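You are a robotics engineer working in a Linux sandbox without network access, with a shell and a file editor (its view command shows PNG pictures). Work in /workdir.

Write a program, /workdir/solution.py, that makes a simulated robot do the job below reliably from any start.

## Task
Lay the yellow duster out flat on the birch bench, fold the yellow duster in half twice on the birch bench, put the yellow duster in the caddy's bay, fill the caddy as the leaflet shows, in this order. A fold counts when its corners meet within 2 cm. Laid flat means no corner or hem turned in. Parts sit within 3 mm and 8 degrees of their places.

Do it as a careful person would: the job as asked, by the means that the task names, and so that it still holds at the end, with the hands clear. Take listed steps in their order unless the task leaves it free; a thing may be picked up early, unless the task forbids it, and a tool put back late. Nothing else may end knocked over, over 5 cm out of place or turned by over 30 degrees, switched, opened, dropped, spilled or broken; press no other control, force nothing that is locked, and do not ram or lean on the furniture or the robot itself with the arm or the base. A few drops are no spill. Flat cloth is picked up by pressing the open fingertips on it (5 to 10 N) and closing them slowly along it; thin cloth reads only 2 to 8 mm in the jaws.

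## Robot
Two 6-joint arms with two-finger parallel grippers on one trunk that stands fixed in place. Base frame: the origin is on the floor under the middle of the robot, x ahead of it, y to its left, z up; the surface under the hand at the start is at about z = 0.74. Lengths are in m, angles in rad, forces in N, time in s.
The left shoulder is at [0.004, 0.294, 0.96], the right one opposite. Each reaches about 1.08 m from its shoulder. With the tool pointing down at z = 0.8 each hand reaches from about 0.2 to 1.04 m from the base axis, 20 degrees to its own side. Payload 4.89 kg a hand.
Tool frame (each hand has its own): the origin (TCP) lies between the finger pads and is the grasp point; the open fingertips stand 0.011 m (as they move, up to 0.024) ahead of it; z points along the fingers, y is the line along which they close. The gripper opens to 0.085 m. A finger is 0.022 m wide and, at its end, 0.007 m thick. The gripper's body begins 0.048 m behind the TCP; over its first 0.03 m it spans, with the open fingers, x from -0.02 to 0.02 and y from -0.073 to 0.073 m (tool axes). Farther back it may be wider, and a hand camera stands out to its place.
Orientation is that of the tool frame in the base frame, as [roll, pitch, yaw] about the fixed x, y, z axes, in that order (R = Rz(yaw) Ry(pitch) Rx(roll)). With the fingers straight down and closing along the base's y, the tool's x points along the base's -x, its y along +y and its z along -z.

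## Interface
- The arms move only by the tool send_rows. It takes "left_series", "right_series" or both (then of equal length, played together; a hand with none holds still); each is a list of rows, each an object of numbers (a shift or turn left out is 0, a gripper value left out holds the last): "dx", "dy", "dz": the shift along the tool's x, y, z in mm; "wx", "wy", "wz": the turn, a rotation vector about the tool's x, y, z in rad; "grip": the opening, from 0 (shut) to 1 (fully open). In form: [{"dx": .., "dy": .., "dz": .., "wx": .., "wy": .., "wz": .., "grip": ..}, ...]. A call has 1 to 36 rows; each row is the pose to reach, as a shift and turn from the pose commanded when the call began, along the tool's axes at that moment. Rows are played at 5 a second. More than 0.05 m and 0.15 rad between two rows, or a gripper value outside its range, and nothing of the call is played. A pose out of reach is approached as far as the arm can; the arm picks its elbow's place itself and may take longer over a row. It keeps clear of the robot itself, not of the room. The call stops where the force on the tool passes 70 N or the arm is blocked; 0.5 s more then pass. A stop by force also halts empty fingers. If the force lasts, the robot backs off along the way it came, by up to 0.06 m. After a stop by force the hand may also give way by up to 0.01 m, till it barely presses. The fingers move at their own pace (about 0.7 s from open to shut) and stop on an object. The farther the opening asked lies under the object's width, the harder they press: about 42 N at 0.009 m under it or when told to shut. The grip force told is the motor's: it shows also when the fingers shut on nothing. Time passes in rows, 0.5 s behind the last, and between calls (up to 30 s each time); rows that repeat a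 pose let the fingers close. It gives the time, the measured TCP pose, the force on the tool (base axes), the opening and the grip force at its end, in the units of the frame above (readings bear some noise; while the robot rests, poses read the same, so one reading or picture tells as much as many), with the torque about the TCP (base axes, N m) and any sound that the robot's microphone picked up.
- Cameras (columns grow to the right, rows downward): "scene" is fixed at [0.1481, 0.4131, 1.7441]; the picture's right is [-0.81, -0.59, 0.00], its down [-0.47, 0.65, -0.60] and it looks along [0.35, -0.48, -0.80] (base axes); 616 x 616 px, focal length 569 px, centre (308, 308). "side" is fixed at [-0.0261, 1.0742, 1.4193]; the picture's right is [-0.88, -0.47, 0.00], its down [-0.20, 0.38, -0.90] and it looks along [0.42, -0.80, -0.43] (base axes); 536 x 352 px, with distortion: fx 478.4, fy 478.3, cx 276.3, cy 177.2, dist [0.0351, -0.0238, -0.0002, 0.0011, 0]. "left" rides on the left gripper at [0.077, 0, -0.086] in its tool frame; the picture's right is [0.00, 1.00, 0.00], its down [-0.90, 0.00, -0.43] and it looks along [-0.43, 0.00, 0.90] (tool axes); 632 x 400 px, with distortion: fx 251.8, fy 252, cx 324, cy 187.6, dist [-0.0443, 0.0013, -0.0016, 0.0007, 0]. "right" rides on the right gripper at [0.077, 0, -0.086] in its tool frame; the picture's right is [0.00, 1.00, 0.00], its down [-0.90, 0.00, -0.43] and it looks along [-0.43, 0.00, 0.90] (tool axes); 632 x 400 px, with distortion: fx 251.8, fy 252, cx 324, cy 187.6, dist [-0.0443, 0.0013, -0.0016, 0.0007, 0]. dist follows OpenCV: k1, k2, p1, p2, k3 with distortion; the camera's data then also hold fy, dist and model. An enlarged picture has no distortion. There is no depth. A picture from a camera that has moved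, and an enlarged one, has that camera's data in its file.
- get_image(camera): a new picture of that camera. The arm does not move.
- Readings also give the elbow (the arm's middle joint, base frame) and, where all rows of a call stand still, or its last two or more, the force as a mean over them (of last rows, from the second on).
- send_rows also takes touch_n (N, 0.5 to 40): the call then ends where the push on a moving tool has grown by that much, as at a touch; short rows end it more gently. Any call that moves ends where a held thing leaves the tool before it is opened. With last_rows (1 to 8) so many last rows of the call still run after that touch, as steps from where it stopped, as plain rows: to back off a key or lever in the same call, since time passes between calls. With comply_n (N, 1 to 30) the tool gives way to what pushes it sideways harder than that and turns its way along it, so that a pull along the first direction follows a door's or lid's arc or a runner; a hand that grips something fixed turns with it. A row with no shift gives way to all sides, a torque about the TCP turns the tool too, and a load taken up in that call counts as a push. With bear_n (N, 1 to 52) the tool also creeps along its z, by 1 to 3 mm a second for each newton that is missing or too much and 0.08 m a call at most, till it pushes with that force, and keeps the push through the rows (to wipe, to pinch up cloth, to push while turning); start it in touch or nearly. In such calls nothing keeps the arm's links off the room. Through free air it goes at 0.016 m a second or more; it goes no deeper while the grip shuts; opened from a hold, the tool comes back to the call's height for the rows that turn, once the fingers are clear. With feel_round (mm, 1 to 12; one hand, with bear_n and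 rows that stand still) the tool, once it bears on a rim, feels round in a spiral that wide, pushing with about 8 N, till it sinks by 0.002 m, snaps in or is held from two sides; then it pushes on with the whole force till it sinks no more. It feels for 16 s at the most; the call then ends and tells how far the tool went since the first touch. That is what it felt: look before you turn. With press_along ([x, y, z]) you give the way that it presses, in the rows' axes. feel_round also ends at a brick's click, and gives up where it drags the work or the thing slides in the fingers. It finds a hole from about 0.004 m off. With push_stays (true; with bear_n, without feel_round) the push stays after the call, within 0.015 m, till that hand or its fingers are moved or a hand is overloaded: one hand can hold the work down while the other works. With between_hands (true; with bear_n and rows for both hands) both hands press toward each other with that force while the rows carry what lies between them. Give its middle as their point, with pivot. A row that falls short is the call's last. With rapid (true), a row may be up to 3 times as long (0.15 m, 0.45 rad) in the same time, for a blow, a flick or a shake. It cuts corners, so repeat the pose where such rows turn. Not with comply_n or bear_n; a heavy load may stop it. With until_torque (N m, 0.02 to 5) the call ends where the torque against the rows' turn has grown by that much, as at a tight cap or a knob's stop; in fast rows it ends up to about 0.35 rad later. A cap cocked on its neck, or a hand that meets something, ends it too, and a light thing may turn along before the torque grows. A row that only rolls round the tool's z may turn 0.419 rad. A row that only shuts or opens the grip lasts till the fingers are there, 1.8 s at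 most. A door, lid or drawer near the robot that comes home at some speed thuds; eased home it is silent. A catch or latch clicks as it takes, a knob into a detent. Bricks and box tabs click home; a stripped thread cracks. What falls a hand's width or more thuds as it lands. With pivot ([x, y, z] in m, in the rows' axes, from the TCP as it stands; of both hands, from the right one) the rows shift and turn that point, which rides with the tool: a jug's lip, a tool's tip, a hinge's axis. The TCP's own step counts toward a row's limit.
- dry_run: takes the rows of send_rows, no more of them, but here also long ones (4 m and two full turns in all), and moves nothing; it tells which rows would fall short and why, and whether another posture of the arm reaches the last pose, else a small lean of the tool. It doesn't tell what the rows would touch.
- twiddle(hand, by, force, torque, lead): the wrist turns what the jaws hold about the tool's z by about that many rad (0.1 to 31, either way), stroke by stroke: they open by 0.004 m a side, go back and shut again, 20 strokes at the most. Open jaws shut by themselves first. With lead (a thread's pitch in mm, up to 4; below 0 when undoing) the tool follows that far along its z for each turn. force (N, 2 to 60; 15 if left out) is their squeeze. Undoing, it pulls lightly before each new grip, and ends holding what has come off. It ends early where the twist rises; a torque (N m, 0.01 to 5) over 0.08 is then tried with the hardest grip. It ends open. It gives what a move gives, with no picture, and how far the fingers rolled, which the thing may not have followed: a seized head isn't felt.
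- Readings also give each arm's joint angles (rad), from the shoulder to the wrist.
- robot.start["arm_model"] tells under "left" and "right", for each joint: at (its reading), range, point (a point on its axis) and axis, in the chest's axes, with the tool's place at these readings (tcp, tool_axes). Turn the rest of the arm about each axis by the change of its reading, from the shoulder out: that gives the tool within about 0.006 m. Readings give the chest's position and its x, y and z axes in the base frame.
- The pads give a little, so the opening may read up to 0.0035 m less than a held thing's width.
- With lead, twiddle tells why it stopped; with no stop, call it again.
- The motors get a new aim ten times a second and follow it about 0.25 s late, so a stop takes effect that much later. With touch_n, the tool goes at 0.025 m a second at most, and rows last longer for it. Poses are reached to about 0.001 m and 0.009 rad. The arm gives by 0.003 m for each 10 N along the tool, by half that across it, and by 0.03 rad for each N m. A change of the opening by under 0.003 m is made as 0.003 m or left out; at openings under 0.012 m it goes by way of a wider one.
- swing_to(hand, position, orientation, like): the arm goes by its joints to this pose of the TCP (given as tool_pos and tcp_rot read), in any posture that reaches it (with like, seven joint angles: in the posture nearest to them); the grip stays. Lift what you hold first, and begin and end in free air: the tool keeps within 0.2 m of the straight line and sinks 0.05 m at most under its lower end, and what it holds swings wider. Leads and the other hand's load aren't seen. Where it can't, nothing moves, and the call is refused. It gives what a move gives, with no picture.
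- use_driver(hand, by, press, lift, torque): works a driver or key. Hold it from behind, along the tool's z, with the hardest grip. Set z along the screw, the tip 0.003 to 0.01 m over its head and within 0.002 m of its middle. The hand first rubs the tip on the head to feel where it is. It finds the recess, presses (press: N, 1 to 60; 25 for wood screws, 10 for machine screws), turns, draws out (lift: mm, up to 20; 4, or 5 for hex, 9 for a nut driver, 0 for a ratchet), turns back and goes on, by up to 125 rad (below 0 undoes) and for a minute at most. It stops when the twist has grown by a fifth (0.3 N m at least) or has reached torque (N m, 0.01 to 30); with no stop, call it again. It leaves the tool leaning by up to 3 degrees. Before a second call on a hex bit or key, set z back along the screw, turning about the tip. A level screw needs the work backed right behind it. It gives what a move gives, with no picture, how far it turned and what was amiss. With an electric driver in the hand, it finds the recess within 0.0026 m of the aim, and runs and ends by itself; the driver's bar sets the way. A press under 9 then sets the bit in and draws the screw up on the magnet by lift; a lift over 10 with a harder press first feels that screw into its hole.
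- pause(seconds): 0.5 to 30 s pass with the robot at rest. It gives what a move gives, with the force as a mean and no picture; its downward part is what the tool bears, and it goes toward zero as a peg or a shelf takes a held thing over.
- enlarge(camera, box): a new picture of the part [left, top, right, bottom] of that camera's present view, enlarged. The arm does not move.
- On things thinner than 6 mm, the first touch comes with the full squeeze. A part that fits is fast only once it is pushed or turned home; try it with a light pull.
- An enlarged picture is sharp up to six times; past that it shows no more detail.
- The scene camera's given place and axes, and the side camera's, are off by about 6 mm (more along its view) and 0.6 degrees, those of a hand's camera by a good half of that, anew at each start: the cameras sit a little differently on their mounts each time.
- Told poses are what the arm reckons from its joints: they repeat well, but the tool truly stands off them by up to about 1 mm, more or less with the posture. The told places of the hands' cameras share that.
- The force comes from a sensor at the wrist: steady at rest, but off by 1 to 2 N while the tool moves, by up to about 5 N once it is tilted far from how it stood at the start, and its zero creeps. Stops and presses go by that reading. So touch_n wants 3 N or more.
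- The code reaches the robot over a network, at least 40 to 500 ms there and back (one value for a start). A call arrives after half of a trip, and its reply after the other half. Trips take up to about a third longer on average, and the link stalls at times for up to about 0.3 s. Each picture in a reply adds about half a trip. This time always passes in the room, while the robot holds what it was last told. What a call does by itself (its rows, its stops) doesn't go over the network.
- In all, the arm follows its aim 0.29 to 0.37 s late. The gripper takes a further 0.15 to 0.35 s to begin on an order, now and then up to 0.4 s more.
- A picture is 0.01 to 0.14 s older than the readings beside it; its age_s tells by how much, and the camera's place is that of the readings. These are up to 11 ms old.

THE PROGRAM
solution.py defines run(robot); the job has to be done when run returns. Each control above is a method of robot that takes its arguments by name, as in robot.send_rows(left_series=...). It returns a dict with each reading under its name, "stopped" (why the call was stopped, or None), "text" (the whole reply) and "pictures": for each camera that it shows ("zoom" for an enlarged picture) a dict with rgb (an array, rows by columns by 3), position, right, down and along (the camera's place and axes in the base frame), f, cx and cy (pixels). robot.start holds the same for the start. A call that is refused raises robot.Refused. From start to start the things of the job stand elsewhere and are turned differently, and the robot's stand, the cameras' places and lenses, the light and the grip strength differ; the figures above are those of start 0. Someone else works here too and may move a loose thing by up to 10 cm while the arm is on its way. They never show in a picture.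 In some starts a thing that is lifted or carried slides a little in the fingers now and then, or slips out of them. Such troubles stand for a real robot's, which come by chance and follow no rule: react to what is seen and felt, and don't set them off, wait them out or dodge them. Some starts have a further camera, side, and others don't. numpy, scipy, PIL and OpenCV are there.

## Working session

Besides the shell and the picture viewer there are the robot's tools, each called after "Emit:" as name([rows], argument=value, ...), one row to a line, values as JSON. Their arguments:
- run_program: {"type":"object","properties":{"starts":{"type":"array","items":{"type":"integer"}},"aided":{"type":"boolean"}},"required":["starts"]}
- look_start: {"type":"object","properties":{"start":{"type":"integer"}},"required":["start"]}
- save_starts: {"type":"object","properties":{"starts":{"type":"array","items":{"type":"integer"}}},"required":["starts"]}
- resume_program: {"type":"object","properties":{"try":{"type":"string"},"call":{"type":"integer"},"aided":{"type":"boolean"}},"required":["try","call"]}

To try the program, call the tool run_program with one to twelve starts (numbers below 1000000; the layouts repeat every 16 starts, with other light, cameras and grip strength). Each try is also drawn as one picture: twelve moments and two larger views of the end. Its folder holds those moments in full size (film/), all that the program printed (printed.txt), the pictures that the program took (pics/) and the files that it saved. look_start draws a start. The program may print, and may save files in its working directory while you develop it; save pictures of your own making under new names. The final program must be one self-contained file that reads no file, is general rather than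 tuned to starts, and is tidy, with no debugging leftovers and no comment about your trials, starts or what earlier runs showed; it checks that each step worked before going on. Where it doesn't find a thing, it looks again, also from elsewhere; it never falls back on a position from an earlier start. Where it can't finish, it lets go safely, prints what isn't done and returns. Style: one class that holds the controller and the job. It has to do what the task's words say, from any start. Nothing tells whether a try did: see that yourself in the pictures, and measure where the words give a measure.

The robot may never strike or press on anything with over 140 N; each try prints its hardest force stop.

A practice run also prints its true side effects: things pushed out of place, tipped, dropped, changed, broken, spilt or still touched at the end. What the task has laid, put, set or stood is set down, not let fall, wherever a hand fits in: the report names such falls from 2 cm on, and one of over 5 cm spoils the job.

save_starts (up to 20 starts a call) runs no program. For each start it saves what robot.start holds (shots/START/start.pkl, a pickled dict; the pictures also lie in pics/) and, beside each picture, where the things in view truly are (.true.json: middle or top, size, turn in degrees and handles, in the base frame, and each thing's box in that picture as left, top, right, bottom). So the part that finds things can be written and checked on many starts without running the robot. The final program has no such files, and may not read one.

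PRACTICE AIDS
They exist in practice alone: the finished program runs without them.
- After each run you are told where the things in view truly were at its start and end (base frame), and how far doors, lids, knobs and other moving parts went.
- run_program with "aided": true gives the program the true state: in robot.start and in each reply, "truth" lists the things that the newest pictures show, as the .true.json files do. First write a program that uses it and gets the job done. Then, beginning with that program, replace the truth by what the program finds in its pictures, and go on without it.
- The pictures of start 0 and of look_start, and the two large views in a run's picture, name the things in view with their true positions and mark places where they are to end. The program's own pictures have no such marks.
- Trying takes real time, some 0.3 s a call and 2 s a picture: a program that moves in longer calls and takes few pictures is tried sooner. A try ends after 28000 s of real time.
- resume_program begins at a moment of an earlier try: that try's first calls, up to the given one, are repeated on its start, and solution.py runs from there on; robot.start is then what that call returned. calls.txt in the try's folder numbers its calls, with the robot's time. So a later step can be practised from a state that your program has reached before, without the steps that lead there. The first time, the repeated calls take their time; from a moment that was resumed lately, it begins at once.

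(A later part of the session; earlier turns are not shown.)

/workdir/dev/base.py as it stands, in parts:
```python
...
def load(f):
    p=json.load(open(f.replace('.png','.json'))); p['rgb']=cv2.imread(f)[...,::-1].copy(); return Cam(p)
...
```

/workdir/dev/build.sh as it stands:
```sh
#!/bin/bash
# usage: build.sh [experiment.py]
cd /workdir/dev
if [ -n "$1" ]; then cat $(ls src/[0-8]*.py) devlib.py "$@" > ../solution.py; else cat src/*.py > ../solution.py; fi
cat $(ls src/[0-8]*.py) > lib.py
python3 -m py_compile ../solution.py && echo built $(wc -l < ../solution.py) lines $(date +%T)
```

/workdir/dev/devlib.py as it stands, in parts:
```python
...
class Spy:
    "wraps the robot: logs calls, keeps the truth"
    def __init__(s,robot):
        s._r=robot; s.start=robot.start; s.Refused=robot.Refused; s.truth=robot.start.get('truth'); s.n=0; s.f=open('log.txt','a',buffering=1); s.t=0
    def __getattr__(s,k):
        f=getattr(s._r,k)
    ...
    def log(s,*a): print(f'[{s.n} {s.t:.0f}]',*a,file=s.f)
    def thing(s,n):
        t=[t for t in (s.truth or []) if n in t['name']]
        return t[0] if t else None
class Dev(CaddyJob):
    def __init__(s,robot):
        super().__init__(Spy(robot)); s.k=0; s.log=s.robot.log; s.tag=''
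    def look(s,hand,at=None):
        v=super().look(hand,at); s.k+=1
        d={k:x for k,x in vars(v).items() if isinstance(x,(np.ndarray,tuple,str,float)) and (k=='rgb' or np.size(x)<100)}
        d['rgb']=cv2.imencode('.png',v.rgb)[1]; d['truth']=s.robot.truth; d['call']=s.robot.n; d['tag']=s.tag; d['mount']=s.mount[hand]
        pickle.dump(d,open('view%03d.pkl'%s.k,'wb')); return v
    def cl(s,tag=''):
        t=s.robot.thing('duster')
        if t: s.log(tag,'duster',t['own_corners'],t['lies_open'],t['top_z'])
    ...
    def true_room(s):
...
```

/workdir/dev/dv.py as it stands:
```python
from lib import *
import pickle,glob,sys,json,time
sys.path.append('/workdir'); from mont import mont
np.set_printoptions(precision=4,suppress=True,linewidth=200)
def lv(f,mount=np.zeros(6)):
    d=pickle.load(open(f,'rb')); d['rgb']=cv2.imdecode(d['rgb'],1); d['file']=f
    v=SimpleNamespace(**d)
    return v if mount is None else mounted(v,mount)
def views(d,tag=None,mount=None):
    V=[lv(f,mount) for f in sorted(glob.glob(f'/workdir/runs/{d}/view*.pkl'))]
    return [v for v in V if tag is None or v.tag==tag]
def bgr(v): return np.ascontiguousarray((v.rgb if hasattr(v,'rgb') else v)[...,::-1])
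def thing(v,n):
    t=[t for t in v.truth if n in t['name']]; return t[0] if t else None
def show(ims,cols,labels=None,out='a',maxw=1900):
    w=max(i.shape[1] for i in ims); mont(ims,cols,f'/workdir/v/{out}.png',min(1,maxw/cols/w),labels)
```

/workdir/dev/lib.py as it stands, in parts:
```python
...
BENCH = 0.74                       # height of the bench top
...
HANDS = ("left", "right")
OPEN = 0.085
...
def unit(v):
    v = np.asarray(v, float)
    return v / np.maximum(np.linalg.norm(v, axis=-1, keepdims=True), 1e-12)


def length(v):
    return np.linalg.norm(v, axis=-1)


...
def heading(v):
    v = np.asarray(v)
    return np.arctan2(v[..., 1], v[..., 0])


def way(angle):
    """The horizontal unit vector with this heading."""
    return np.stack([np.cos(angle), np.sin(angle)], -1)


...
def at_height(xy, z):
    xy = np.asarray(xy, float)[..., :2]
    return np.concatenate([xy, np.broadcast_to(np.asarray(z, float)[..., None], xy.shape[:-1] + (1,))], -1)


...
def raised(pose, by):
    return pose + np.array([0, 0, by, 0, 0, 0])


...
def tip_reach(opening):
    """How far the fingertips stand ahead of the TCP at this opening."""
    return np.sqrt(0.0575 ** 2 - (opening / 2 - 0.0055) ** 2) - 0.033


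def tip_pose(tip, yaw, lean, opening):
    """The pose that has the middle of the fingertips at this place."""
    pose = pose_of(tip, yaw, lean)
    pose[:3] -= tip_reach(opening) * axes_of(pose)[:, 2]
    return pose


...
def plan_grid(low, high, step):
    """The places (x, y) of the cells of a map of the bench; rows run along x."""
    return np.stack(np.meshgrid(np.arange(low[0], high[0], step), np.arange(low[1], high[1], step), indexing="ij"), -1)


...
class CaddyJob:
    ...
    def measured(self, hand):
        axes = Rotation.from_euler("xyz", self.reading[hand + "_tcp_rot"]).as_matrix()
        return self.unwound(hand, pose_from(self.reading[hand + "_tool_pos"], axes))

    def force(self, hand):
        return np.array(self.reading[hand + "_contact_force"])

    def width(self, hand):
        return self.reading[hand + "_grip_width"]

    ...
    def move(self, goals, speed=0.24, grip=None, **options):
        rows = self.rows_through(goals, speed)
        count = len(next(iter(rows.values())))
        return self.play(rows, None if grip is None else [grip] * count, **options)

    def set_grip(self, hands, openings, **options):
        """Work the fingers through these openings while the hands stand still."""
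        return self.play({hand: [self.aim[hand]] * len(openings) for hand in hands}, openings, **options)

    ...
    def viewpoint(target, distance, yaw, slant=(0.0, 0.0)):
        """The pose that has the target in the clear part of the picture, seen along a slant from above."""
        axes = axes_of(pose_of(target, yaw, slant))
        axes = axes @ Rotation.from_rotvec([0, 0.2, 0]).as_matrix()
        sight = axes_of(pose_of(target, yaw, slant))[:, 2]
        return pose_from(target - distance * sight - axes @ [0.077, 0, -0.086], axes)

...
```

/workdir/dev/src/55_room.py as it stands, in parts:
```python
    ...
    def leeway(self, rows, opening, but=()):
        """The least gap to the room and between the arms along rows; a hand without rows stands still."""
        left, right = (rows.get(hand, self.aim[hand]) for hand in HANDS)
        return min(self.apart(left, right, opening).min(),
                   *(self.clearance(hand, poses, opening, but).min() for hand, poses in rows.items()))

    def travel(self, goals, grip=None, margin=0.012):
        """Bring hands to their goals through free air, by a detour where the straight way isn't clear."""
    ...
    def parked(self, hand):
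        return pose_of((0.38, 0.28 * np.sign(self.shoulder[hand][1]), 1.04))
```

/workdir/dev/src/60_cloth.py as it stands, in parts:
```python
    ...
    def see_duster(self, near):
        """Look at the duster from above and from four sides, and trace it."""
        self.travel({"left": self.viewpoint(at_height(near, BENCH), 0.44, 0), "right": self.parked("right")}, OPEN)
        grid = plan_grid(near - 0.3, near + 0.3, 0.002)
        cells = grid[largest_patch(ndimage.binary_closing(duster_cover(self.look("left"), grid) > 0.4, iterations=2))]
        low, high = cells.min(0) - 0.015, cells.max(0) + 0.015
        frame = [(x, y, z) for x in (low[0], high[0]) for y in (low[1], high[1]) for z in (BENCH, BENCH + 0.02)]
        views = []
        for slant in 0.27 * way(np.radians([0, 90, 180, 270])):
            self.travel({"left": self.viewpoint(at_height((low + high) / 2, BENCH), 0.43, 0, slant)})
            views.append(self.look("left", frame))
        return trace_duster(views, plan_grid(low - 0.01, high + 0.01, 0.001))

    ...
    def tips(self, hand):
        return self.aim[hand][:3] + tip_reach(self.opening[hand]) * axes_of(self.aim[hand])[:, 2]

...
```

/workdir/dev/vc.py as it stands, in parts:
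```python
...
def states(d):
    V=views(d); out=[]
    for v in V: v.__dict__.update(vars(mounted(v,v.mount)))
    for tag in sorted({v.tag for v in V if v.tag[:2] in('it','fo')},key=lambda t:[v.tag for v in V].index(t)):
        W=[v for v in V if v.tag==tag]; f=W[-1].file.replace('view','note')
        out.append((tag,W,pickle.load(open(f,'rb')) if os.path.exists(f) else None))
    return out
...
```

Emit:
run_program(starts=[0,3,4,5,10,13], aided=true)

```text
start 0: the program ran to its end; ended at 192 s after 90 calls; force stops 0; side effects: none; picture: runs/008_start0/film.png
truly, at the start (base frame, m): yellow duster middle [0.462, 0.335, 0.758], its own corners [[0.462, 0.3, 0.741], [0.361, 0.349, 0.751], [0.391, 0.268, 0.77], [0.593, 0.308, 0.741]], 29% lying open; birch bench top [0.685, 0.07, 0.74], turned 90.0 degrees; caddy's bay top [0.522, 0.105, 0.747], turned -40.0 degrees; finishing caddy middle [0.479, 0.053, 0.754], turned -40.0 degrees; pine stain bottle middle [0.529, -0.273, 0.783], turned -105.0 degrees; cherry stain bottle middle [0.432, -0.406, 0.752], turned 2.0 degrees; mahogany stain bottle middle [0.37, -0.171, 0.783], turned -170.0 degrees; walnut stain bottle middle [0.302, -0.306, 0.752], turned -90.0 degrees; ebony stain bottle middle [0.435, -0.335, 0.783], turned 110.0 degrees; clear wax jar middle [0.374, -0.246, 0.772], turned -3.0 degrees; dark wax jar middle [0.51, -0.205, 0.772], turned -90.0 degrees; gilt cream jar middle [0.44, -0.27, 0.772], turned -90.0 degrees; stubby wax brush middle [0.58, -0.238, 0.81], turned -90.0 degrees; stubby wax brush middle [0.58, -0.302, 0.81], turned -90.0 degrees; stain board middle [0.475, -0.27, 0.756], turned -90.0 degrees; caddy leaflet middle [0.799, 0.128, 0.873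], turned -97.0 degrees
truly, at the end (base frame, m): yellow duster middle [0.483, 0.374, 0.743], its own corners [[0.364, 0.231, 0.745], [0.581, 0.253, 0.769], [0.58, 0.483, 0.776], [0.348, 0.503, 0.741]], 83% lying open; birch bench top [0.685, 0.07, 0.74], turned 90.0 degrees; caddy's bay top [0.522, 0.105, 0.747], turned -40.0 degrees; finishing caddy middle [0.479, 0.053, 0.754], turned -40.0 degrees; pine stain bottle middle [0.529, -0.273, 0.783], turned -105.0 degrees; cherry stain bottle middle [0.432, -0.406, 0.752], turned 2.0 degrees; mahogany stain bottle middle [0.37, -0.171, 0.783], turned -170.0 degrees; walnut stain bottle middle [0.302, -0.306, 0.752], turned -90.0 degrees; ebony stain bottle middle [0.435, -0.335, 0.783], turned 110.0 degrees; clear wax jar middle [0.374, -0.246, 0.772], turned -3.0 degrees; dark wax jar middle [0.51, -0.205, 0.772], turned -90.0 degrees; gilt cream jar middle [0.44, -0.27, 0.772], turned -90.0 degrees; stubby wax brush middle [0.58, -0.238, 0.81], turned -90.0 degrees; stubby wax brush middle [0.58, -0.302, 0.81], turned -90.0 degrees; stain board middle [0.475, -0.27, 0.756], turned -90.0 degrees; teal t-shirt middle [0.653, 0.595, 0.774], its own corners (two of the hem, then the upper outer ends) [[0.722, 0.595, 0.742], [0.666, 0.595, 0.741], [0.625, 0.689, 0.741], [0.712, 0.513, 0.745]], the middle of its top edge [0.562, 0.601, 0.741], 21% lying open

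start 3: the program ran to its end; ended at 23 s after 14 calls; force stops 0; side effects: none; picture: runs/008_start3/film.png
truly, at the start (base frame, m): yellow duster middle [0.637, 0.338, 0.758], its own corners [[0.622, 0.298, 0.741], [0.554, 0.331, 0.741], [0.678, 0.313, 0.776], [0.766, 0.309, 0.741]], 25% lying open; birch bench top [0.785, 0.07, 0.74], turned 90.0 degrees; caddy's bay top [0.643, -0.033, 0.747], turned -92.0 degrees; finishing caddy middle [0.576, -0.031, 0.754], turned -92.0 degrees; pine stain bottle middle [0.556, -0.332, 0.783], turned -113.0 degrees; cherry stain bottle middle [0.585, -0.413, 0.752], turned 0.0 degrees; mahogany stain bottle middle [0.475, -0.228, 0.783], turned 139.0 degrees; walnut stain bottle middle [0.524, -0.416, 0.752], turned -7.0 degrees; ebony stain bottle middle [0.407, -0.277, 0.752], turned -90.0 degrees; clear wax jar middle [0.406, -0.405, 0.759], turned -25.0 degrees; dark wax jar middle [0.748, -0.401, 0.759], turned -132.0 degrees; gilt cream jar middle [0.54, -0.27, 0.772], turned -90.0 degrees; stubby wax brush middle [0.68, -0.238, 0.81], turned -90.0 degrees; stubby wax brush middle [0.68, -0.302, 0.81], turned -90.0 degrees; stain board middle [0.575, -0.27, 0.756], turned -90.0 degrees; caddy leaflet middle [0.911, -0.036, 0.873], turned -97.0 degrees
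truly, at the end (base frame, m): yellow duster middle [0.637, 0.338, 0.758], its own corners [[0.622, 0.298, 0.741], [0.554, 0.331, 0.741], [0.678, 0.313, 0.776], [0.766, 0.309, 0.741]], 25% lying open; birch bench top [0.785, 0.07, 0.74], turned 90.0 degrees; caddy's bay top [0.643, -0.033, 0.747], turned -92.0 degrees; finishing caddy middle [0.576, -0.031, 0.754], turned -92.0 degrees; pine stain bottle middle [0.556, -0.332, 0.783], turned -113.0 degrees; cherry stain bottle middle [0.585, -0.413, 0.752], turned 0.0 degrees; mahogany stain bottle middle [0.475, -0.228, 0.783], turned 139.0 degrees; walnut stain bottle middle [0.524, -0.416, 0.752], turned -7.0 degrees; ebony stain bottle middle [0.407, -0.277, 0.752], turned -90.0 degrees; clear wax jar middle [0.406, -0.405, 0.759], turned -25.0 degrees; dark wax jar middle [0.748, -0.401, 0.759], turned -132.0 degrees; gilt cream jar middle [0.54, -0.27, 0.772], turned -90.0 degrees; stubby wax brush middle [0.68, -0.238, 0.81], turned -90.0 degrees; stubby wax brush middle [0.68, -0.302, 0.81], turned -90.0 degrees; stain board middle [0.575, -0.27, 0.756], turned -90.0 degrees; caddy leaflet middle [0.911, -0.036, 0.873], turned -97.0 degrees

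start 4: the program ran to its end; ended at 27 s after 14 calls; force stops 0; side effects: none; picture: runs/008_start4/film.png
truly, at the start (base frame, m): yellow duster middle [0.628, 0.272, 0.755], its own corners [[0.626, 0.248, 0.741], [0.516, 0.257, 0.743], [0.605, 0.319, 0.77], [0.722, 0.241, 0.741]], 23% lying open; birch bench top [0.785, 0.02, 0.74], turned 90.0 degrees; caddy's bay top [0.65, 0.024, 0.747], turned -85.0 degrees; finishing caddy middle [0.583, 0.018, 0.754], turned -85.0 degrees; pine stain bottle middle [0.497, -0.311, 0.783], turned -16.0 degrees; cherry stain bottle middle [0.541, -0.235, 0.783], turned 113.0 degrees; mahogany stain bottle middle [0.59, -0.37, 0.783], turned 111.0 degrees; walnut stain bottle middle [0.632, -0.24, 0.783], turned -135.0 degrees; ebony stain bottle middle [0.698, -0.226, 0.783], turned 118.0 degrees; clear wax jar middle [0.496, -0.377, 0.772], turned -92.0 degrees; dark wax jar middle [0.632, -0.316, 0.772], turned -17.0 degrees; gilt cream jar middle [0.563, -0.314, 0.772], turned -92.0 degrees; stubby wax brush middle [0.704, -0.287, 0.81], turned -92.0 degrees; stubby wax brush middle [0.702, -0.351, 0.81], turned -92.0 degrees; stain board middle [0.598, -0.315, 0.756], turned -92.0 degrees; caddy leaflet middle [0.907, -0.069, 0.873], turned -90.0 degrees
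truly, at the end (base frame, m): yellow duster middle [0.628, 0.272, 0.755], its own corners [[0.626, 0.248, 0.741], [0.516, 0.257, 0.743], [0.605, 0.319, 0.77], [0.722, 0.241, 0.741]], 23% lying open; birch bench top [0.785, 0.02, 0.74], turned 90.0 degrees; caddy's bay top [0.65, 0.024, 0.747], turned -85.0 degrees; finishing caddy middle [0.583, 0.018, 0.754], turned -85.0 degrees; pine stain bottle middle [0.497, -0.311, 0.783], turned -16.0 degrees; cherry stain bottle middle [0.541, -0.235, 0.783], turned 113.0 degrees; mahogany stain bottle middle [0.59, -0.37, 0.783], turned 111.0 degrees; walnut stain bottle middle [0.632, -0.24, 0.783], turned -135.0 degrees; ebony stain bottle middle [0.698, -0.226, 0.783], turned 118.0 degrees; clear wax jar middle [0.496, -0.377, 0.772], turned -92.0 degrees; dark wax jar middle [0.632, -0.316, 0.772], turned -17.0 degrees; gilt cream jar middle [0.563, -0.314, 0.772], turned -92.0 degrees; stubby wax brush middle [0.704, -0.287, 0.81], turned -92.0 degrees; stubby wax brush middle [0.702, -0.351, 0.81], turned -92.0 degrees; stain board middle [0.598, -0.315, 0.756], turned -92.0 degrees; caddy leaflet middle [0.907, -0.069, 0.873], turned -90.0 degrees

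start 5: the program ran to its end; ended at 101 s after 50 calls; force stops 0; side effects: none; picture: runs/008_start5/film.png
truly, at the start (base frame, m): yellow duster middle [0.561, 0.275, 0.756], its own corners [[0.574, 0.267, 0.741], [0.474, 0.256, 0.76], [0.479, 0.232, 0.757], [0.703, 0.278, 0.741]], 29% lying open; birch bench top [0.785, 0.07, 0.74], turned 90.0 degrees; caddy's bay top [0.665, 0.027, 0.747], turned -90.0 degrees; finishing caddy middle [0.598, 0.027, 0.754], turned -90.0 degrees; pine stain bottle middle [0.637, -0.41, 0.752], turned 6.0 degrees; cherry stain bottle middle [0.571, -0.368, 0.783], turned 6.0 degrees; mahogany stain bottle middle [0.395, -0.197, 0.752], turned -89.0 degrees; walnut stain bottle middle [0.631, -0.223, 0.783], turned 59.0 degrees; ebony stain bottle middle [0.568, -0.218, 0.783], turned 80.0 degrees; clear wax jar middle [0.394, -0.275, 0.759], turned -89.0 degrees; dark wax jar middle [0.762, -0.187, 0.759], turned 88.0 degrees; gilt cream jar middle [0.45, -0.343, 0.772], turned -163.0 degrees; stubby wax brush middle [0.68, -0.238, 0.81], turned -90.0 degrees; stubby wax brush middle [0.68, -0.302, 0.81], turned -90.0 degrees; stain board middle [0.575, -0.27, 0.756], turned -90.0 degrees; caddy leaflet middle [0.924, 0.025, 0.873], turned -89.0 degrees
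truly, at the end (base frame, m): yellow duster middle [0.665, 0.301, 0.753], its own corners [[0.57, 0.341, 0.747], [0.705, 0.171, 0.751], [0.737, 0.191, 0.745], [0.711, 0.448, 0.744]], 44% lying open; birch bench top [0.785, 0.07, 0.74], turned 90.0 degrees; caddy's bay top [0.665, 0.027, 0.747], turned -90.0 degrees; finishing caddy middle [0.598, 0.027, 0.754], turned -90.0 degrees; pine stain bottle middle [0.637, -0.41, 0.752], turned 6.0 degrees; cherry stain bottle middle [0.571, -0.368, 0.783], turned 6.0 degrees; mahogany stain bottle middle [0.395, -0.197, 0.752], turned -89.0 degrees; walnut stain bottle middle [0.631, -0.223, 0.783], turned 59.0 degrees; ebony stain bottle middle [0.568, -0.218, 0.783], turned 80.0 degrees; clear wax jar middle [0.394, -0.275, 0.759], turned -89.0 degrees; dark wax jar middle [0.762, -0.187, 0.759], turned 88.0 degrees; gilt cream jar middle [0.45, -0.343, 0.772], turned -163.0 degrees; stubby wax brush middle [0.68, -0.238, 0.81], turned -90.0 degrees; stubby wax brush middle [0.68, -0.302, 0.81], turned -90.0 degrees; stain board middle [0.575, -0.27, 0.756], turned -90.0 degrees; caddy leaflet middle [0.924, 0.025, 0.873], turned -89.0 degrees

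start 10: the program ran to its end; ended at 203 s after 96 calls; force stops 0; side effects: none; picture: runs/008_start10/film.png
truly, at the start (base frame, m): yellow duster middle [0.517, 0.228, 0.756], its own corners [[0.521, 0.203, 0.744], [0.434, 0.223, 0.741], [0.528, 0.167, 0.766], [0.654, 0.203, 0.741]], 29% lying open; birch bench top [0.685, 0.02, 0.74], turned 90.0 degrees; caddy's bay top [0.417, -0.087, 0.747], turned 176.0 degrees; finishing caddy middle [0.421, -0.02, 0.754], turned 176.0 degrees; pine stain bottle middle [0.391, -0.357, 0.783], turned -82.0 degrees; cherry stain bottle middle [0.453, -0.412, 0.783], turned 93.0 degrees; mahogany stain bottle middle [0.458, -0.261, 0.783], turned -150.0 degrees; walnut stain bottle middle [0.558, -0.407, 0.783], turned 169.0 degrees; ebony stain bottle middle [0.488, -0.342, 0.783], turned -11.0 degrees; clear wax jar middle [0.376, -0.414, 0.772], turned 133.0 degrees; dark wax jar middle [0.593, -0.254, 0.772], turned -109.0 degrees; gilt cream jar middle [0.348, -0.249, 0.772], turned -50.0 degrees; stubby wax brush middle [0.583, -0.304, 0.81], turned -93.0 degrees; stubby wax brush middle [0.58, -0.368, 0.81], turned -93.0 degrees; stain board middle [0.477, -0.331, 0.756], turned -93.0 degrees; caddy leaflet middle [0.786, 0.079, 0.873], turned -83.0 degrees
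truly, at the end (base frame, m): yellow duster middle [0.488, 0.304, 0.743], its own corners [[0.353, 0.17, 0.748], [0.617, 0.171, 0.744], [0.614, 0.435, 0.743], [0.357, 0.443, 0.742]], 91% lying open; birch bench top [0.685, 0.02, 0.74], turned 90.0 degrees; caddy's bay top [0.417, -0.087, 0.747], turned 176.0 degrees; finishing caddy middle [0.421, -0.02, 0.754], turned 176.0 degrees; pine stain bottle middle [0.391, -0.357, 0.783], turned -82.0 degrees; cherry stain bottle middle [0.453, -0.412, 0.783], turned 93.0 degrees; mahogany stain bottle middle [0.458, -0.261, 0.783], turned -150.0 degrees; walnut stain bottle middle [0.558, -0.407, 0.783], turned 169.0 degrees; ebony stain bottle middle [0.488, -0.342, 0.783], turned -11.0 degrees; clear wax jar middle [0.376, -0.414, 0.772], turned 133.0 degrees; dark wax jar middle [0.593, -0.254, 0.772], turned -109.0 degrees; gilt cream jar middle [0.348, -0.249, 0.772], turned -50.0 degrees; stubby wax brush middle [0.583, -0.304, 0.81], turned -93.0 degrees; stubby wax brush middle [0.58, -0.368, 0.81], turned -93.0 degrees; stain board middle [0.477, -0.331, 0.756], turned -93.0 degrees; teal t-shirt middle [0.653, 0.545, 0.774], its own corners (two of the hem, then the upper outer ends) [[0.722, 0.545, 0.742], [0.666, 0.545, 0.741], [0.625, 0.639, 0.741], [0.712, 0.463, 0.745]], the middle of its top edge [0.562, 0.551, 0.741], 21% lying open

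start 13: the program ran to its end; ended at 184 s after 84 calls; force stops 0; side effects: none; picture: runs/008_start13/film.png
truly, at the start (base frame, m): yellow duster middle [0.498, 0.248, 0.759], its own corners [[0.512, 0.235, 0.741], [0.418, 0.231, 0.741], [0.429, 0.172, 0.748], [0.63, 0.217, 0.741]], 31% lying open; birch bench top [0.735, 0.02, 0.74], turned 90.0 degrees; caddy's bay top [0.571, 0.089, 0.747], turned -35.0 degrees; finishing caddy middle [0.532, 0.035, 0.754], turned -35.0 degrees; pine stain bottle middle [0.349, -0.236, 0.752], turned -91.0 degrees; cherry stain bottle middle [0.456, -0.35, 0.783], turned -90.0 degrees; mahogany stain bottle middle [0.493, -0.315, 0.783], turned 179.0 degrees; walnut stain bottle middle [0.408, -0.319, 0.783], turned -178.0 degrees; ebony stain bottle middle [0.456, -0.227, 0.783], turned 2.0 degrees; clear wax jar middle [0.394, -0.378, 0.772], turned -23.0 degrees; dark wax jar middle [0.52, -0.369, 0.772], turned -146.0 degrees; gilt cream jar middle [0.649, -0.392, 0.772], turned 92.0 degrees; stubby wax brush middle [0.63, -0.288, 0.81], turned -90.0 degrees; stubby wax brush middle [0.63, -0.352, 0.81], turned -90.0 degrees; stain board middle [0.525, -0.32, 0.756], turned -90.0 degrees; caddy leaflet middle [0.858, 0.037, 0.873], turned -91.0 degrees
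truly, at the end (base frame, m): yellow duster middle [0.527, 0.359, 0.745], its own corners [[0.466, 0.473, 0.751], [0.404, 0.24, 0.741], [0.612, 0.216, 0.755], [0.662, 0.444, 0.74]], 70% lying open; birch bench top [0.735, 0.02, 0.74], turned 90.0 degrees; caddy's bay top [0.571, 0.089, 0.747], turned -35.0 degrees; finishing caddy middle [0.532, 0.035, 0.754], turned -35.0 degrees; pine stain bottle middle [0.349, -0.236, 0.752], turned -91.0 degrees; cherry stain bottle middle [0.456, -0.35, 0.783], turned -90.0 degrees; mahogany stain bottle middle [0.493, -0.315, 0.783], turned 179.0 degrees; walnut stain bottle middle [0.408, -0.319, 0.783], turned -178.0 degrees; ebony stain bottle middle [0.456, -0.227, 0.783], turned 2.0 degrees; clear wax jar middle [0.394, -0.378, 0.772], turned -23.0 degrees; dark wax jar middle [0.52, -0.369, 0.772], turned -146.0 degrees; gilt cream jar middle [0.649, -0.392, 0.772], turned 92.0 degrees; stubby wax brush middle [0.63, -0.288, 0.81], turned -90.0 degrees; stubby wax brush middle [0.63, -0.352, 0.81], turned -90.0 degrees; teal t-shirt middle [0.703, 0.545, 0.774], its own corners (two of the hem, then the upper outer ends) [[0.772, 0.545, 0.742], [0.716, 0.545, 0.741], [0.675, 0.639, 0.741], [0.762, 0.463, 0.745]], the middle of its top edge [0.612, 0.551, 0.741], 21% lying open; stain board middle [0.525, -0.32, 0.756], turned -90.0 degrees
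```

```bash
cd /workdir/dev; cat > lg.sh <<'E'
#!/bin/bash
# lg.sh run pattern starts...
r=$1; p=$2; shift; shift
for k in "$@"; do echo "== $k"; grep -E "$p" ../runs/${r}_start$k/log.txt | sed 's/array//g;s/np.float64//g;s/np.True_/T/g;s/np.False_/F/g;s/  */ /g' | sed -E 's/([0-9]\.[0-9]{4})[0-9]+/\1/g' | cut -c1-${W:-170}; done
E
chmod +x lg.sh; ./lg.sh 008 'ERR|pinched|stretch|ok|held' 0 3 4 5 10 13 | tr '\n' ' ' | sed 's/==/\n==/g'; echo; python3 vc.py 5 008_start{0,5,10,13}
```

```text
== 0 [21 39] pinched [0.0084, 0.0017] [23 47] stretch 0.1248 0.1487 [ 1.1 -1.4 -0.1] [-0.9 2.5 0.7] [29 56] ok True [42 87] pinched [0.0048, 0.0017] [44 93] stretch 0.1989 0.2185 [-0.1 -2.4 -0.8] [-0.6 2.8 -0.1] [50 103] ok True [63 135] pinched [0.0, 0.002] [65 139] ok False [78 174] pinched [0.0, 0.0017] [80 180] ok False 
== 3 [14 23] ERR there is no clear way for the arm 
== 4 [14 26] ERR there is no clear way for the arm 
== 5 [21 39] pinched [0.0, 0.002] [23 42] ok False [36 76] pinched [0.0016, 0.002] [38 85] stretch 0.1507 0.2199 [-0.4 -2.1 -0.2] [-0.1 2.6 -0.6] [44 94] ok True [50 101] ERR there is no clear way for the arm 
== 10 [21 45] pinched [0.0016, 0.0035] [23 52] stretch 0.1129 0.1402 [-0.1 -2.5 0.3] [-0.1 2.6 -0.4] [29 61] ok True [42 87] pinched [0.0016, 0.0019] [44 94] stretch 0.1783 0.1783 [ 0.9 -0.1 -0.5] [-0.3 0.5 -0.3] [50 104] ok True [63 135] pinched [0.0019, 0.0006] [65 140] ok False [78 172] pinched [0.0026, 0.0019] [80 178] stretch 0.2053 0.2330 [-0.2 -2.1 0. ] [0.1 1.9 0.4] [86 189] ok True 
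== 13 [21 39] pinched [0.002, 0.002] [23 48] stretch 0.1429 0.2087 [-0.8 -1.7 0. ] [-0.1 2.4 -0.3] [29 56] ok True [42 94] pinched [0.0, 0.002] [44 98] ok False [57 132] pinched [0.0, 0.002] [59 136] ok False [72 169] pinched [0.0, 0.0016] [74 173] ok False 
```

View /workdir/v/a.png

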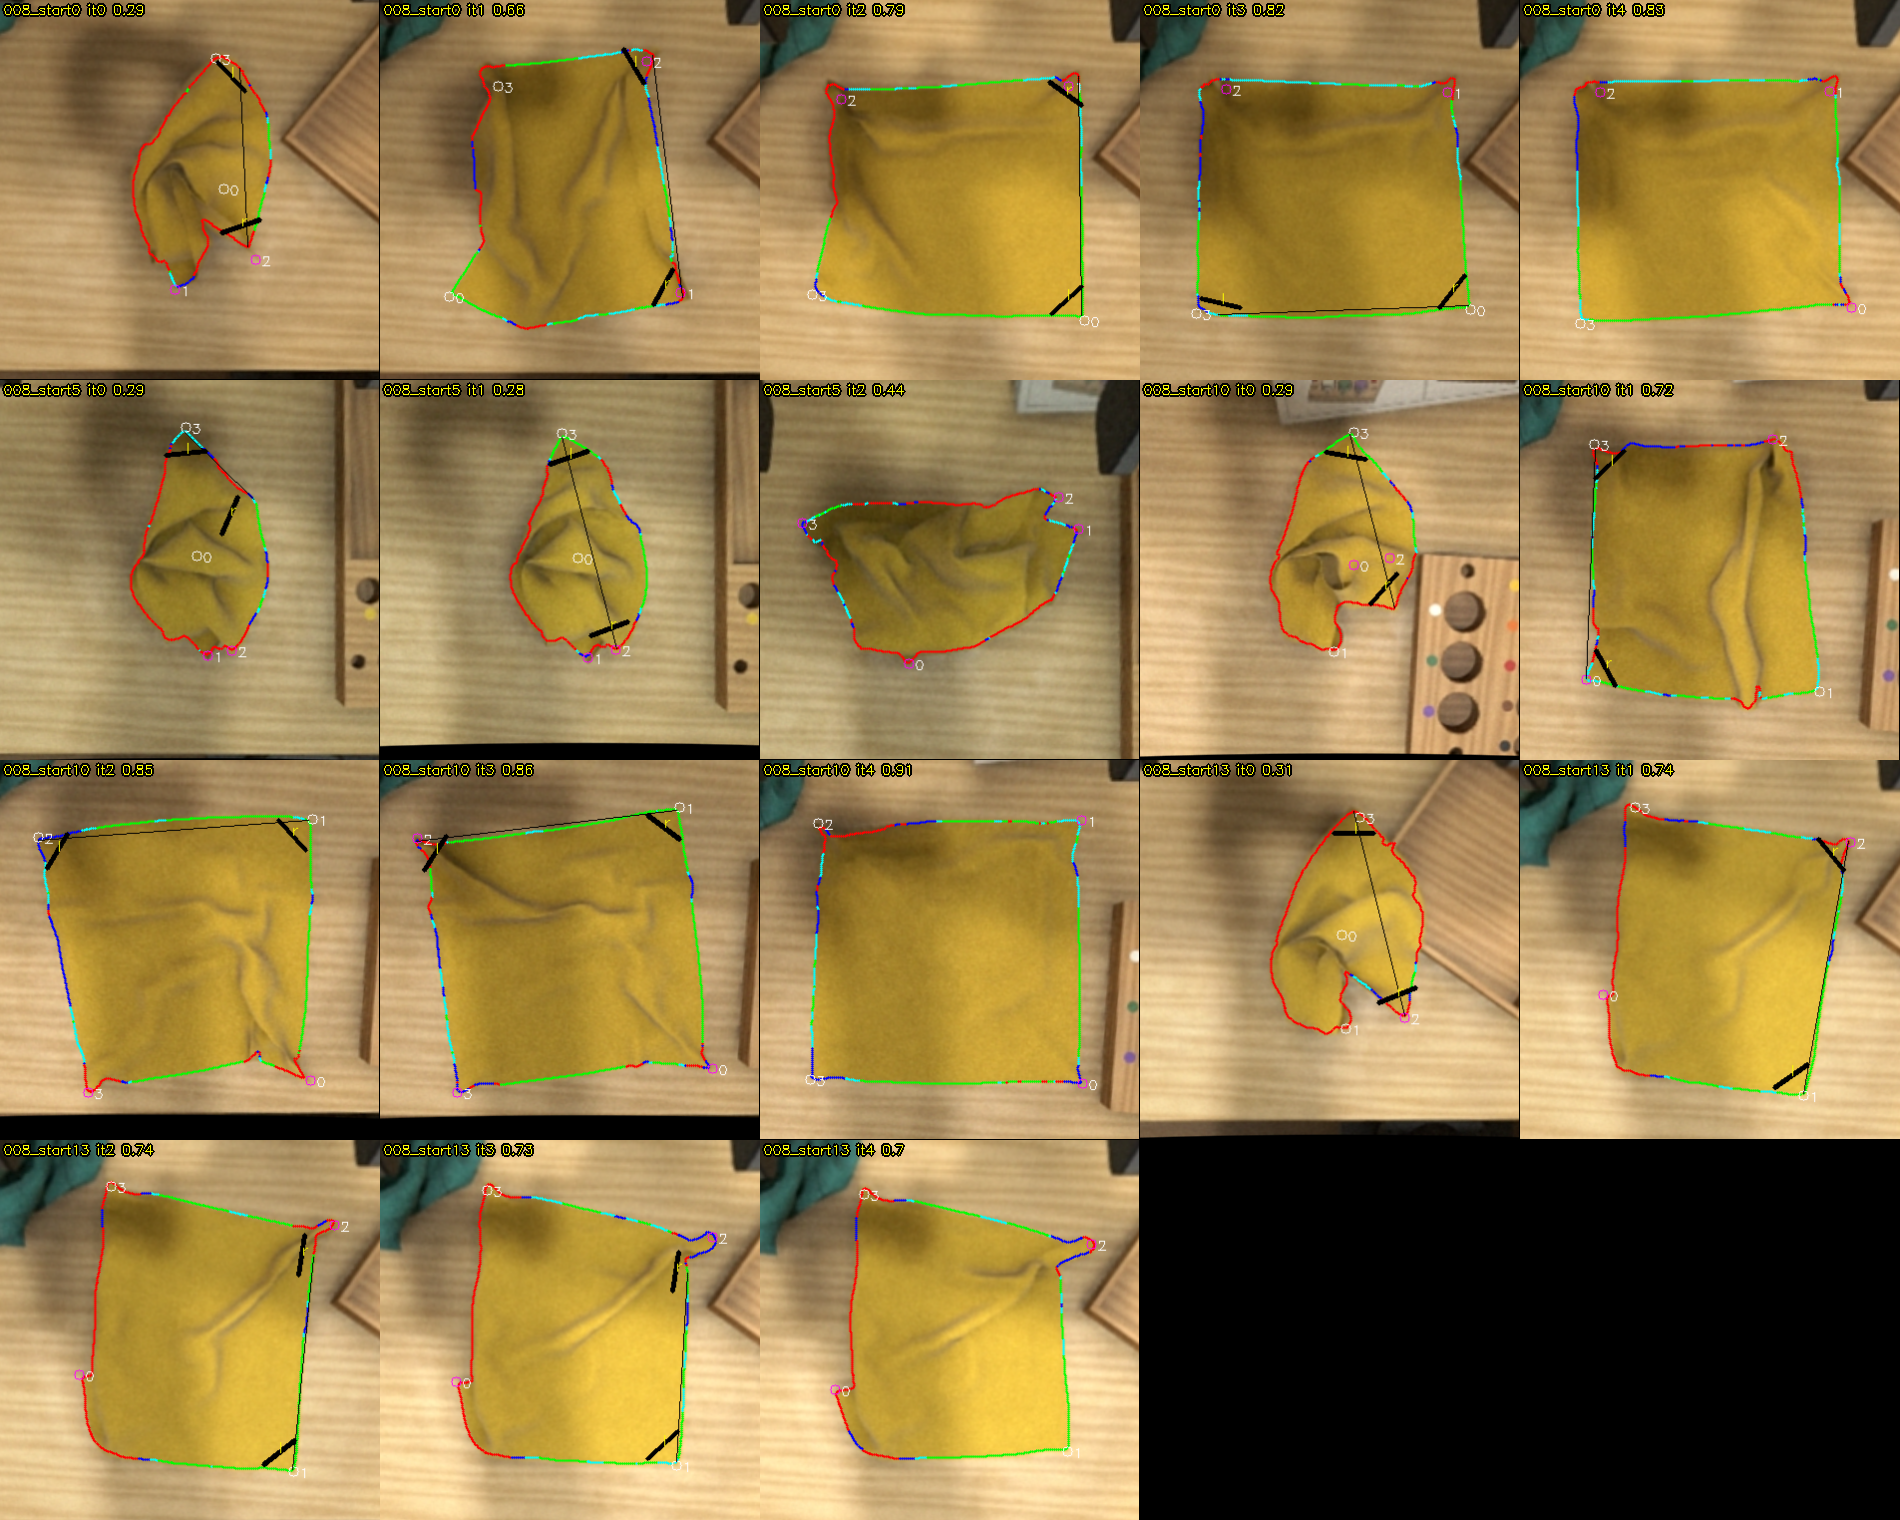

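```bash
cd /workdir/dev; cat > t4.py <<'E'
from vc import *
for d in ('008_start0','008_start5','008_start10','008_start13'):
    L=[l for l in open(f'../runs/{d}/log.txt') if 'pinched' in l]
    for (tag,W,n),l in zip(states(d),L):
        if n: print(d,tag,{h:(round(float(p[3]),2),round(float(p[4:]@unit(np.array(thing(W[0],'duster')['centre'][:2])-p[:2])),2)) for h,p in n['pinches'].items()},l.split('pinched')[1].strip())
ims=[]
for d,k in (('008_start0',2),('008_start10',2),('008_start10',4)):
    W=states(d)[k][1]; ims+=[bgr(W[1]),bgr(W[3])]
for f in sorted(glob.glob('../runs/008_start0/film0*jpg'))[:3]: ims.append(cv2.imread(f))
show(ims,3)
E
python3 t4.py
```

```text
008_start0 it0 {'left': (-0.82, 0.0), 'right': (0.32, 0.38)} [0.0084, 0.0017]
008_start0 it1 {'left': (-1.04, 0.0), 'right': (1.07, 0.0)} [0.0048, 0.0017]
008_start0 it2 {'left': (0.75, 0.0), 'right': (2.53, 0.0)} [0.0, 0.002]
008_start0 it3 {'left': (-0.24, 0.0), 'right': (0.9, 0.0)} [0.0, 0.0017]
008_start5 it0 {'left': (0.11, 0.0), 'right': (1.15, 0.23)} [0.0, 0.002]
008_start5 it1 {'left': (-2.83, 0.0), 'right': (0.35, 0.24)} [0.0016, 0.002]
008_start10 it0 {'left': (-0.17, 0.45), 'right': (0.84, 0.0)} [0.0016, 0.0035]
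008_start10 it1 {'left': (-2.39, 0.25), 'right': (2.08, 0.0)} [0.0016, 0.0019]
008_start10 it2 {'left': (-2.12, 0.0), 'right': (2.31, 0.0)} [0.0019, 0.0006]
008_start10 it3 {'left': (-2.13, 0.0), 'right': (2.5, 0.0)} [0.0026, 0.0019]
008_start13 it0 {'left': (-0.0, 0.0), 'right': (0.38, 0.21)} [0.002, 0.002]
008_start13 it1 {'left': (0.6, 0.0), 'right': (2.25, 0.0)} [0.0, 0.002]
008_start13 it2 {'left': (0.66, 0.0), 'right': (1.43, 0.0)} [0.0, 0.002]
008_start13 it3 {'left': (0.72, 0.0), 'right': (1.43, 0.0)} [0.0, 0.0016]
```

View /workdir/v/a.png

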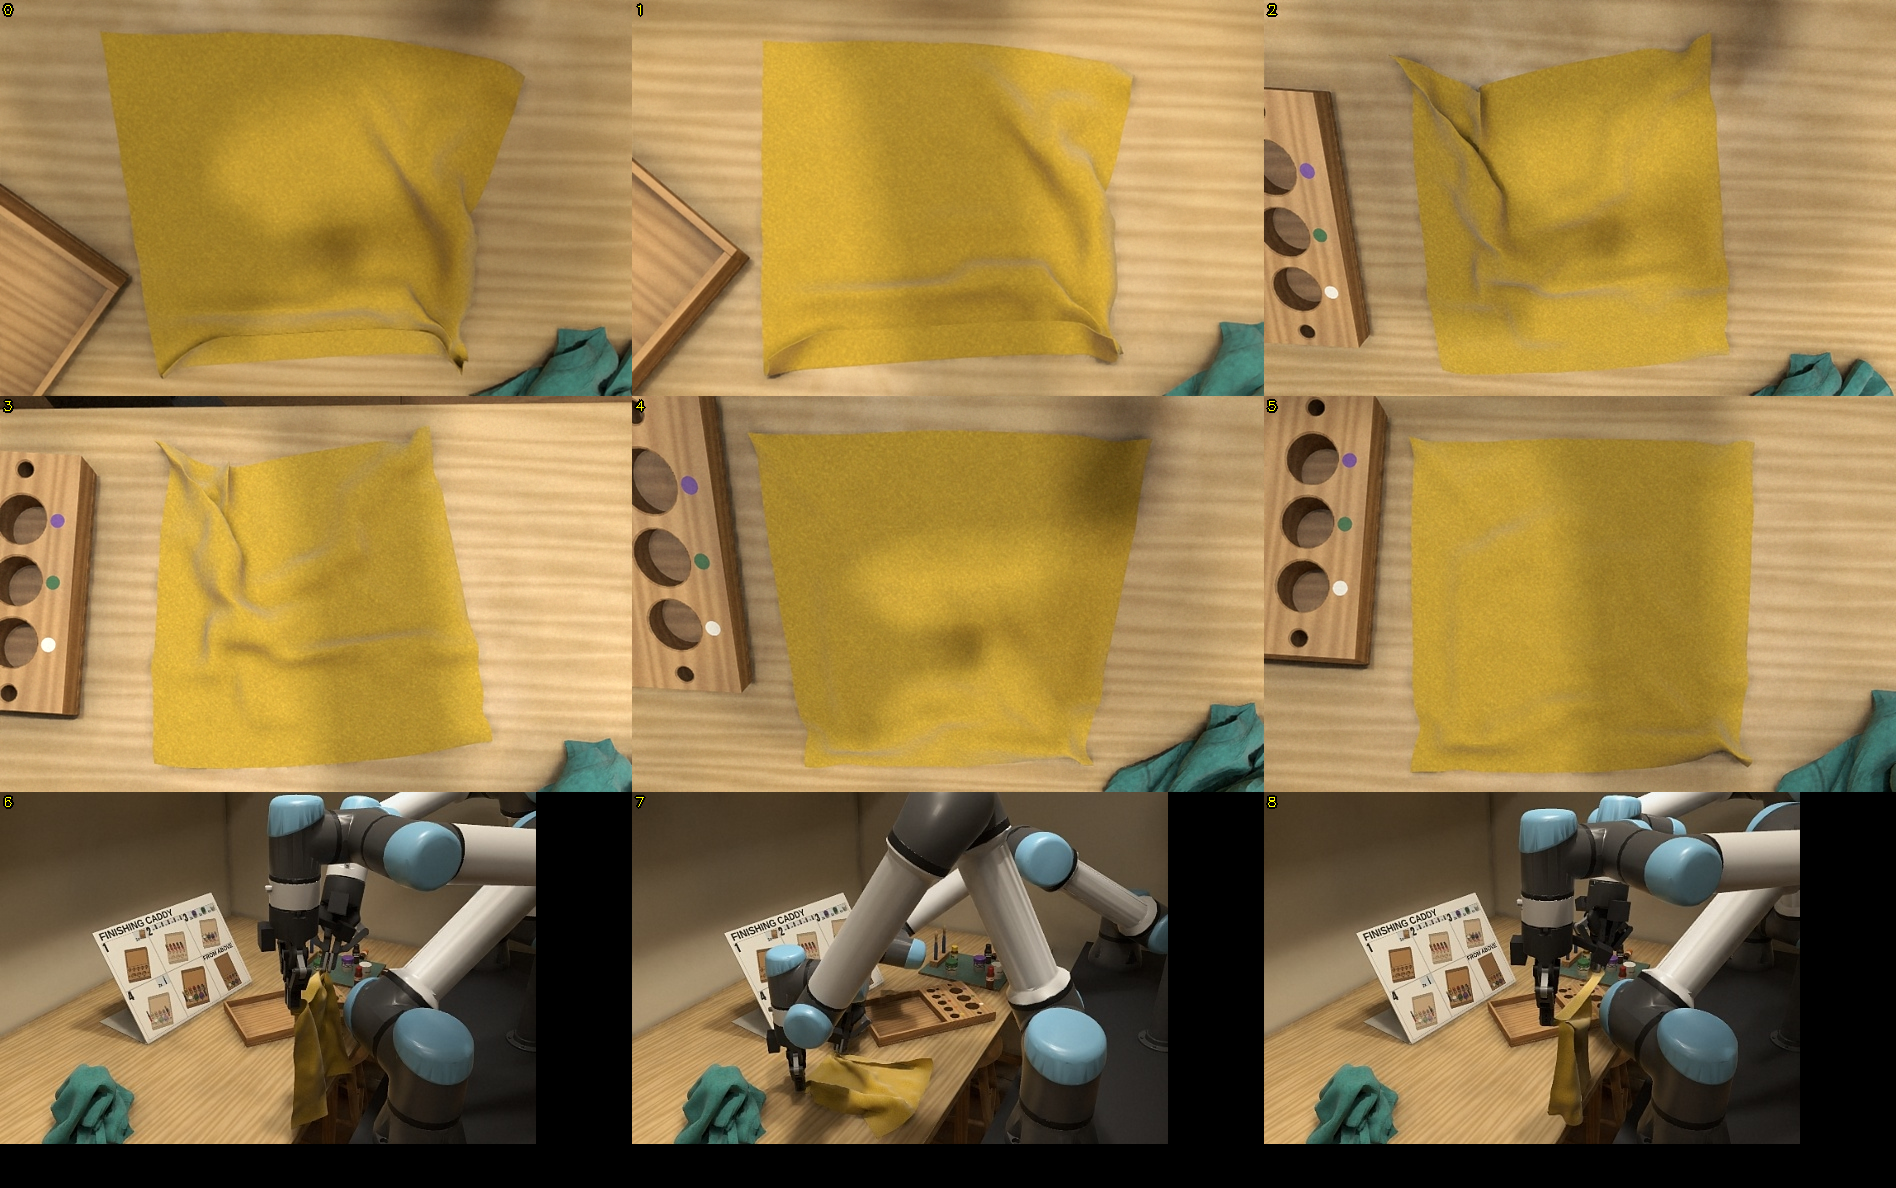

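```bash
cd /workdir/dev
python3 - <<'E'
s=open('devlib.py').read()
s=s.replace('''    def __init__(s,robot):
        super().__init__(Spy(robot)); s.k=0; s.log=s.robot.log; s.tag=''
''','''    def __init__(s,robot,origin=None):
        spy=Spy(robot); now=dict(robot.start)
        if origin:
            spy.start=pickle.load(open('/workdir/shots/%s/start.pkl'%origin.split('start')[1],'rb'))
        super().__init__(spy); s.k=0; s.log=s.robot.log; s.tag=''
        if origin:
            s.reading.update(now); s.aim={h:s.measured(h) for h in HANDS}; s.opening={h:s.width(h) for h in HANDS}
            import glob
            V=[pickle.load(open(f,'rb')) for f in sorted(glob.glob('/workdir/runs/%s/view*.pkl'%origin))]
            for v in V: s.mount[v['hand']]=v['mount']
            keep=spy.truth; spy.truth=[v for v in V if v['tag']=='survey'][0]['truth']
            if spy.truth: s.true_room()
            spy.truth=keep
''')
open('devlib.py','w').write(s)
s=open('src/60_cloth.py').read()
s=s.replace('''        for slant in 0.27 * way(np.radians([0, 90, 180, 270])):
            self.travel({"left": self.viewpoint(at_height((low + high) / 2, BENCH), 0.43, 0, slant)})
            views.append(self.look("left", frame))
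''','''        for slant in 0.27 * way(np.radians([0, 90, 180, 270])):
            self.face("left", at_height((low + high) / 2, BENCH), 0.43, 0, slant)
            views.append(self.look("left", frame))
''')
s=s.replace('''        self.travel({"left": self.viewpoint(at_height(near, BENCH), 0.44, 0), "right": self.parked("right")}, OPEN)
''','''        self.face("left", at_height(near, BENCH), 0.44, 0, others={"right": self.parked("right")})
''')
open('src/60_cloth.py','w').write(s)
s=open('src/55_room.py').read()
s+='''
    def face(self, hand, target, distance, yaw, slant=(0.0, 0.0), others=None):
        """Bring a hand's camera before a target, as nearly from this side as there is room."""
        shifts = plan_grid((-0.6, -0.6), (0.61, 0.61), 0.1).reshape(-1, 2)
        for shift in shifts[np.argsort(length(shifts))]:
            goals = {hand: self.viewpoint(target, distance, yaw, slant + shift), **(others or {})}
            if self.leeway(goals, OPEN) > 0.025:
                return self.travel(goals, OPEN)
        raise RuntimeError("the camera can't be brought into place")
'''
open('src/55_room.py','w').write(s)
E
cat > e5.py <<'E'
def run(robot):
    j=Dev(robot,'008_start10'); h='left'
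    def C(): return np.array(j.robot.thing('duster')['own_corners'])
    def snap(tag):
        j.tag=tag; P=j.tips(h); j.look(h,P+np.array([[a,b,0] for a in(-.05,.05) for b in(-.05,.05)]))
    j.look(h); j.cl()
    # corner, inset, opening, force, wait, rows
    for k,ins,w,F,wait,n in ((0,.026,.04,7,3,9),(3,.026,.04,7,3,9),(0,.026,.04,7,8,9),(3,.026,.04,10,6,9),(0,.032,.04,7,6,16),(3,.026,.03,7,6,7),(2,.026,.04,7,6,9),(1,.026,.04,7,6,9)):
        c=C(); u=heading(c.mean(0)-c[k]); yaw=u if np.cos(u)>0 else u+np.pi
        p=tip_pose(at_height(c[k,:2]+ins*way(u),BENCH+0.004),yaw,(0,0),w)
        j.travel({h:raised(p,0.04)},w); j.move({h:p},0.1)
        j.set_grip([h],[w]*wait+[*np.linspace(w,0,n)]+[0,0],bear_n=F)
        j.log('V',k,ins,w,F,wait,n,'-> w',j.width(h),'F',j.force(h),'tipz',j.measured(h)[2]-tip_reach(0)); snap('p')
        j.set_grip([h],[0]+[*np.linspace(0.012,w+0.006,6)]+[w+0.006]*2,bear_n=4)
        j.log('   open F',j.force(h),'w',j.width(h))
        j.move({h:raised(j.aim[h],0.04)},0.1); snap('r'); j.cl()
E
./build.sh e5.py; tail -2 ../runs/008_start10/calls.txt | cut -c1-200
```

```text
built 879 lines 14:22:08
95 202.6 s send_rows
96 202.8 s enlarge
```

Emit:
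resume_program(try="008_start10", call=96, aided=true)

```text
start 10: the program ran to its end; ended at 375 s after 57 calls; force stops 0; side effects: none; picture: runs/009_start10/film.png
truly, at the start (base frame, m): yellow duster middle [0.517, 0.228, 0.756], its own corners [[0.521, 0.203, 0.744], [0.434, 0.223, 0.741], [0.528, 0.167, 0.766], [0.654, 0.203, 0.741]], 29% lying open; birch bench top [0.685, 0.02, 0.74], turned 90.0 degrees; caddy's bay top [0.417, -0.087, 0.747], turned 176.0 degrees; finishing caddy middle [0.421, -0.02, 0.754], turned 176.0 degrees; pine stain bottle middle [0.391, -0.357, 0.783], turned -82.0 degrees; cherry stain bottle middle [0.453, -0.412, 0.783], turned 93.0 degrees; mahogany stain bottle middle [0.458, -0.261, 0.783], turned -150.0 degrees; walnut stain bottle middle [0.558, -0.407, 0.783], turned 169.0 degrees; ebony stain bottle middle [0.488, -0.342, 0.783], turned -11.0 degrees; clear wax jar middle [0.376, -0.414, 0.772], turned 133.0 degrees; dark wax jar middle [0.593, -0.254, 0.772], turned -109.0 degrees; gilt cream jar middle [0.348, -0.249, 0.772], turned -50.0 degrees; stubby wax brush middle [0.583, -0.304, 0.81], turned -93.0 degrees; stubby wax brush middle [0.58, -0.368, 0.81], turned -93.0 degrees; stain board middle [0.477, -0.331, 0.756], turned -93.0 degrees; caddy leaflet middle [0.786, 0.079, 0.873], turned -83.0 degrees
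truly, at the end (base frame, m): yellow duster middle [0.478, 0.306, 0.742], its own corners [[0.347, 0.166, 0.747], [0.612, 0.178, 0.743], [0.615, 0.443, 0.744], [0.341, 0.438, 0.741]], 96% lying open; birch bench top [0.685, 0.02, 0.74], turned 90.0 degrees; caddy's bay top [0.417, -0.087, 0.747], turned 176.0 degrees; finishing caddy middle [0.421, -0.02, 0.754], turned 176.0 degrees; pine stain bottle middle [0.391, -0.357, 0.783], turned -82.0 degrees; cherry stain bottle middle [0.453, -0.412, 0.783], turned 93.0 degrees; mahogany stain bottle middle [0.458, -0.261, 0.783], turned -150.0 degrees; walnut stain bottle middle [0.558, -0.407, 0.783], turned 169.0 degrees; ebony stain bottle middle [0.488, -0.342, 0.783], turned -11.0 degrees; clear wax jar middle [0.376, -0.414, 0.772], turned 133.0 degrees; dark wax jar middle [0.593, -0.254, 0.772], turned -109.0 degrees; gilt cream jar middle [0.348, -0.249, 0.772], turned -50.0 degrees; stubby wax brush middle [0.583, -0.304, 0.81], turned -93.0 degrees; stubby wax brush middle [0.58, -0.368, 0.81], turned -93.0 degrees; caddy leaflet middle [0.792, 0.079, 0.873], turned -84.0 degrees; stain board middle [0.477, -0.331, 0.756], turned -93.0 degrees
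```

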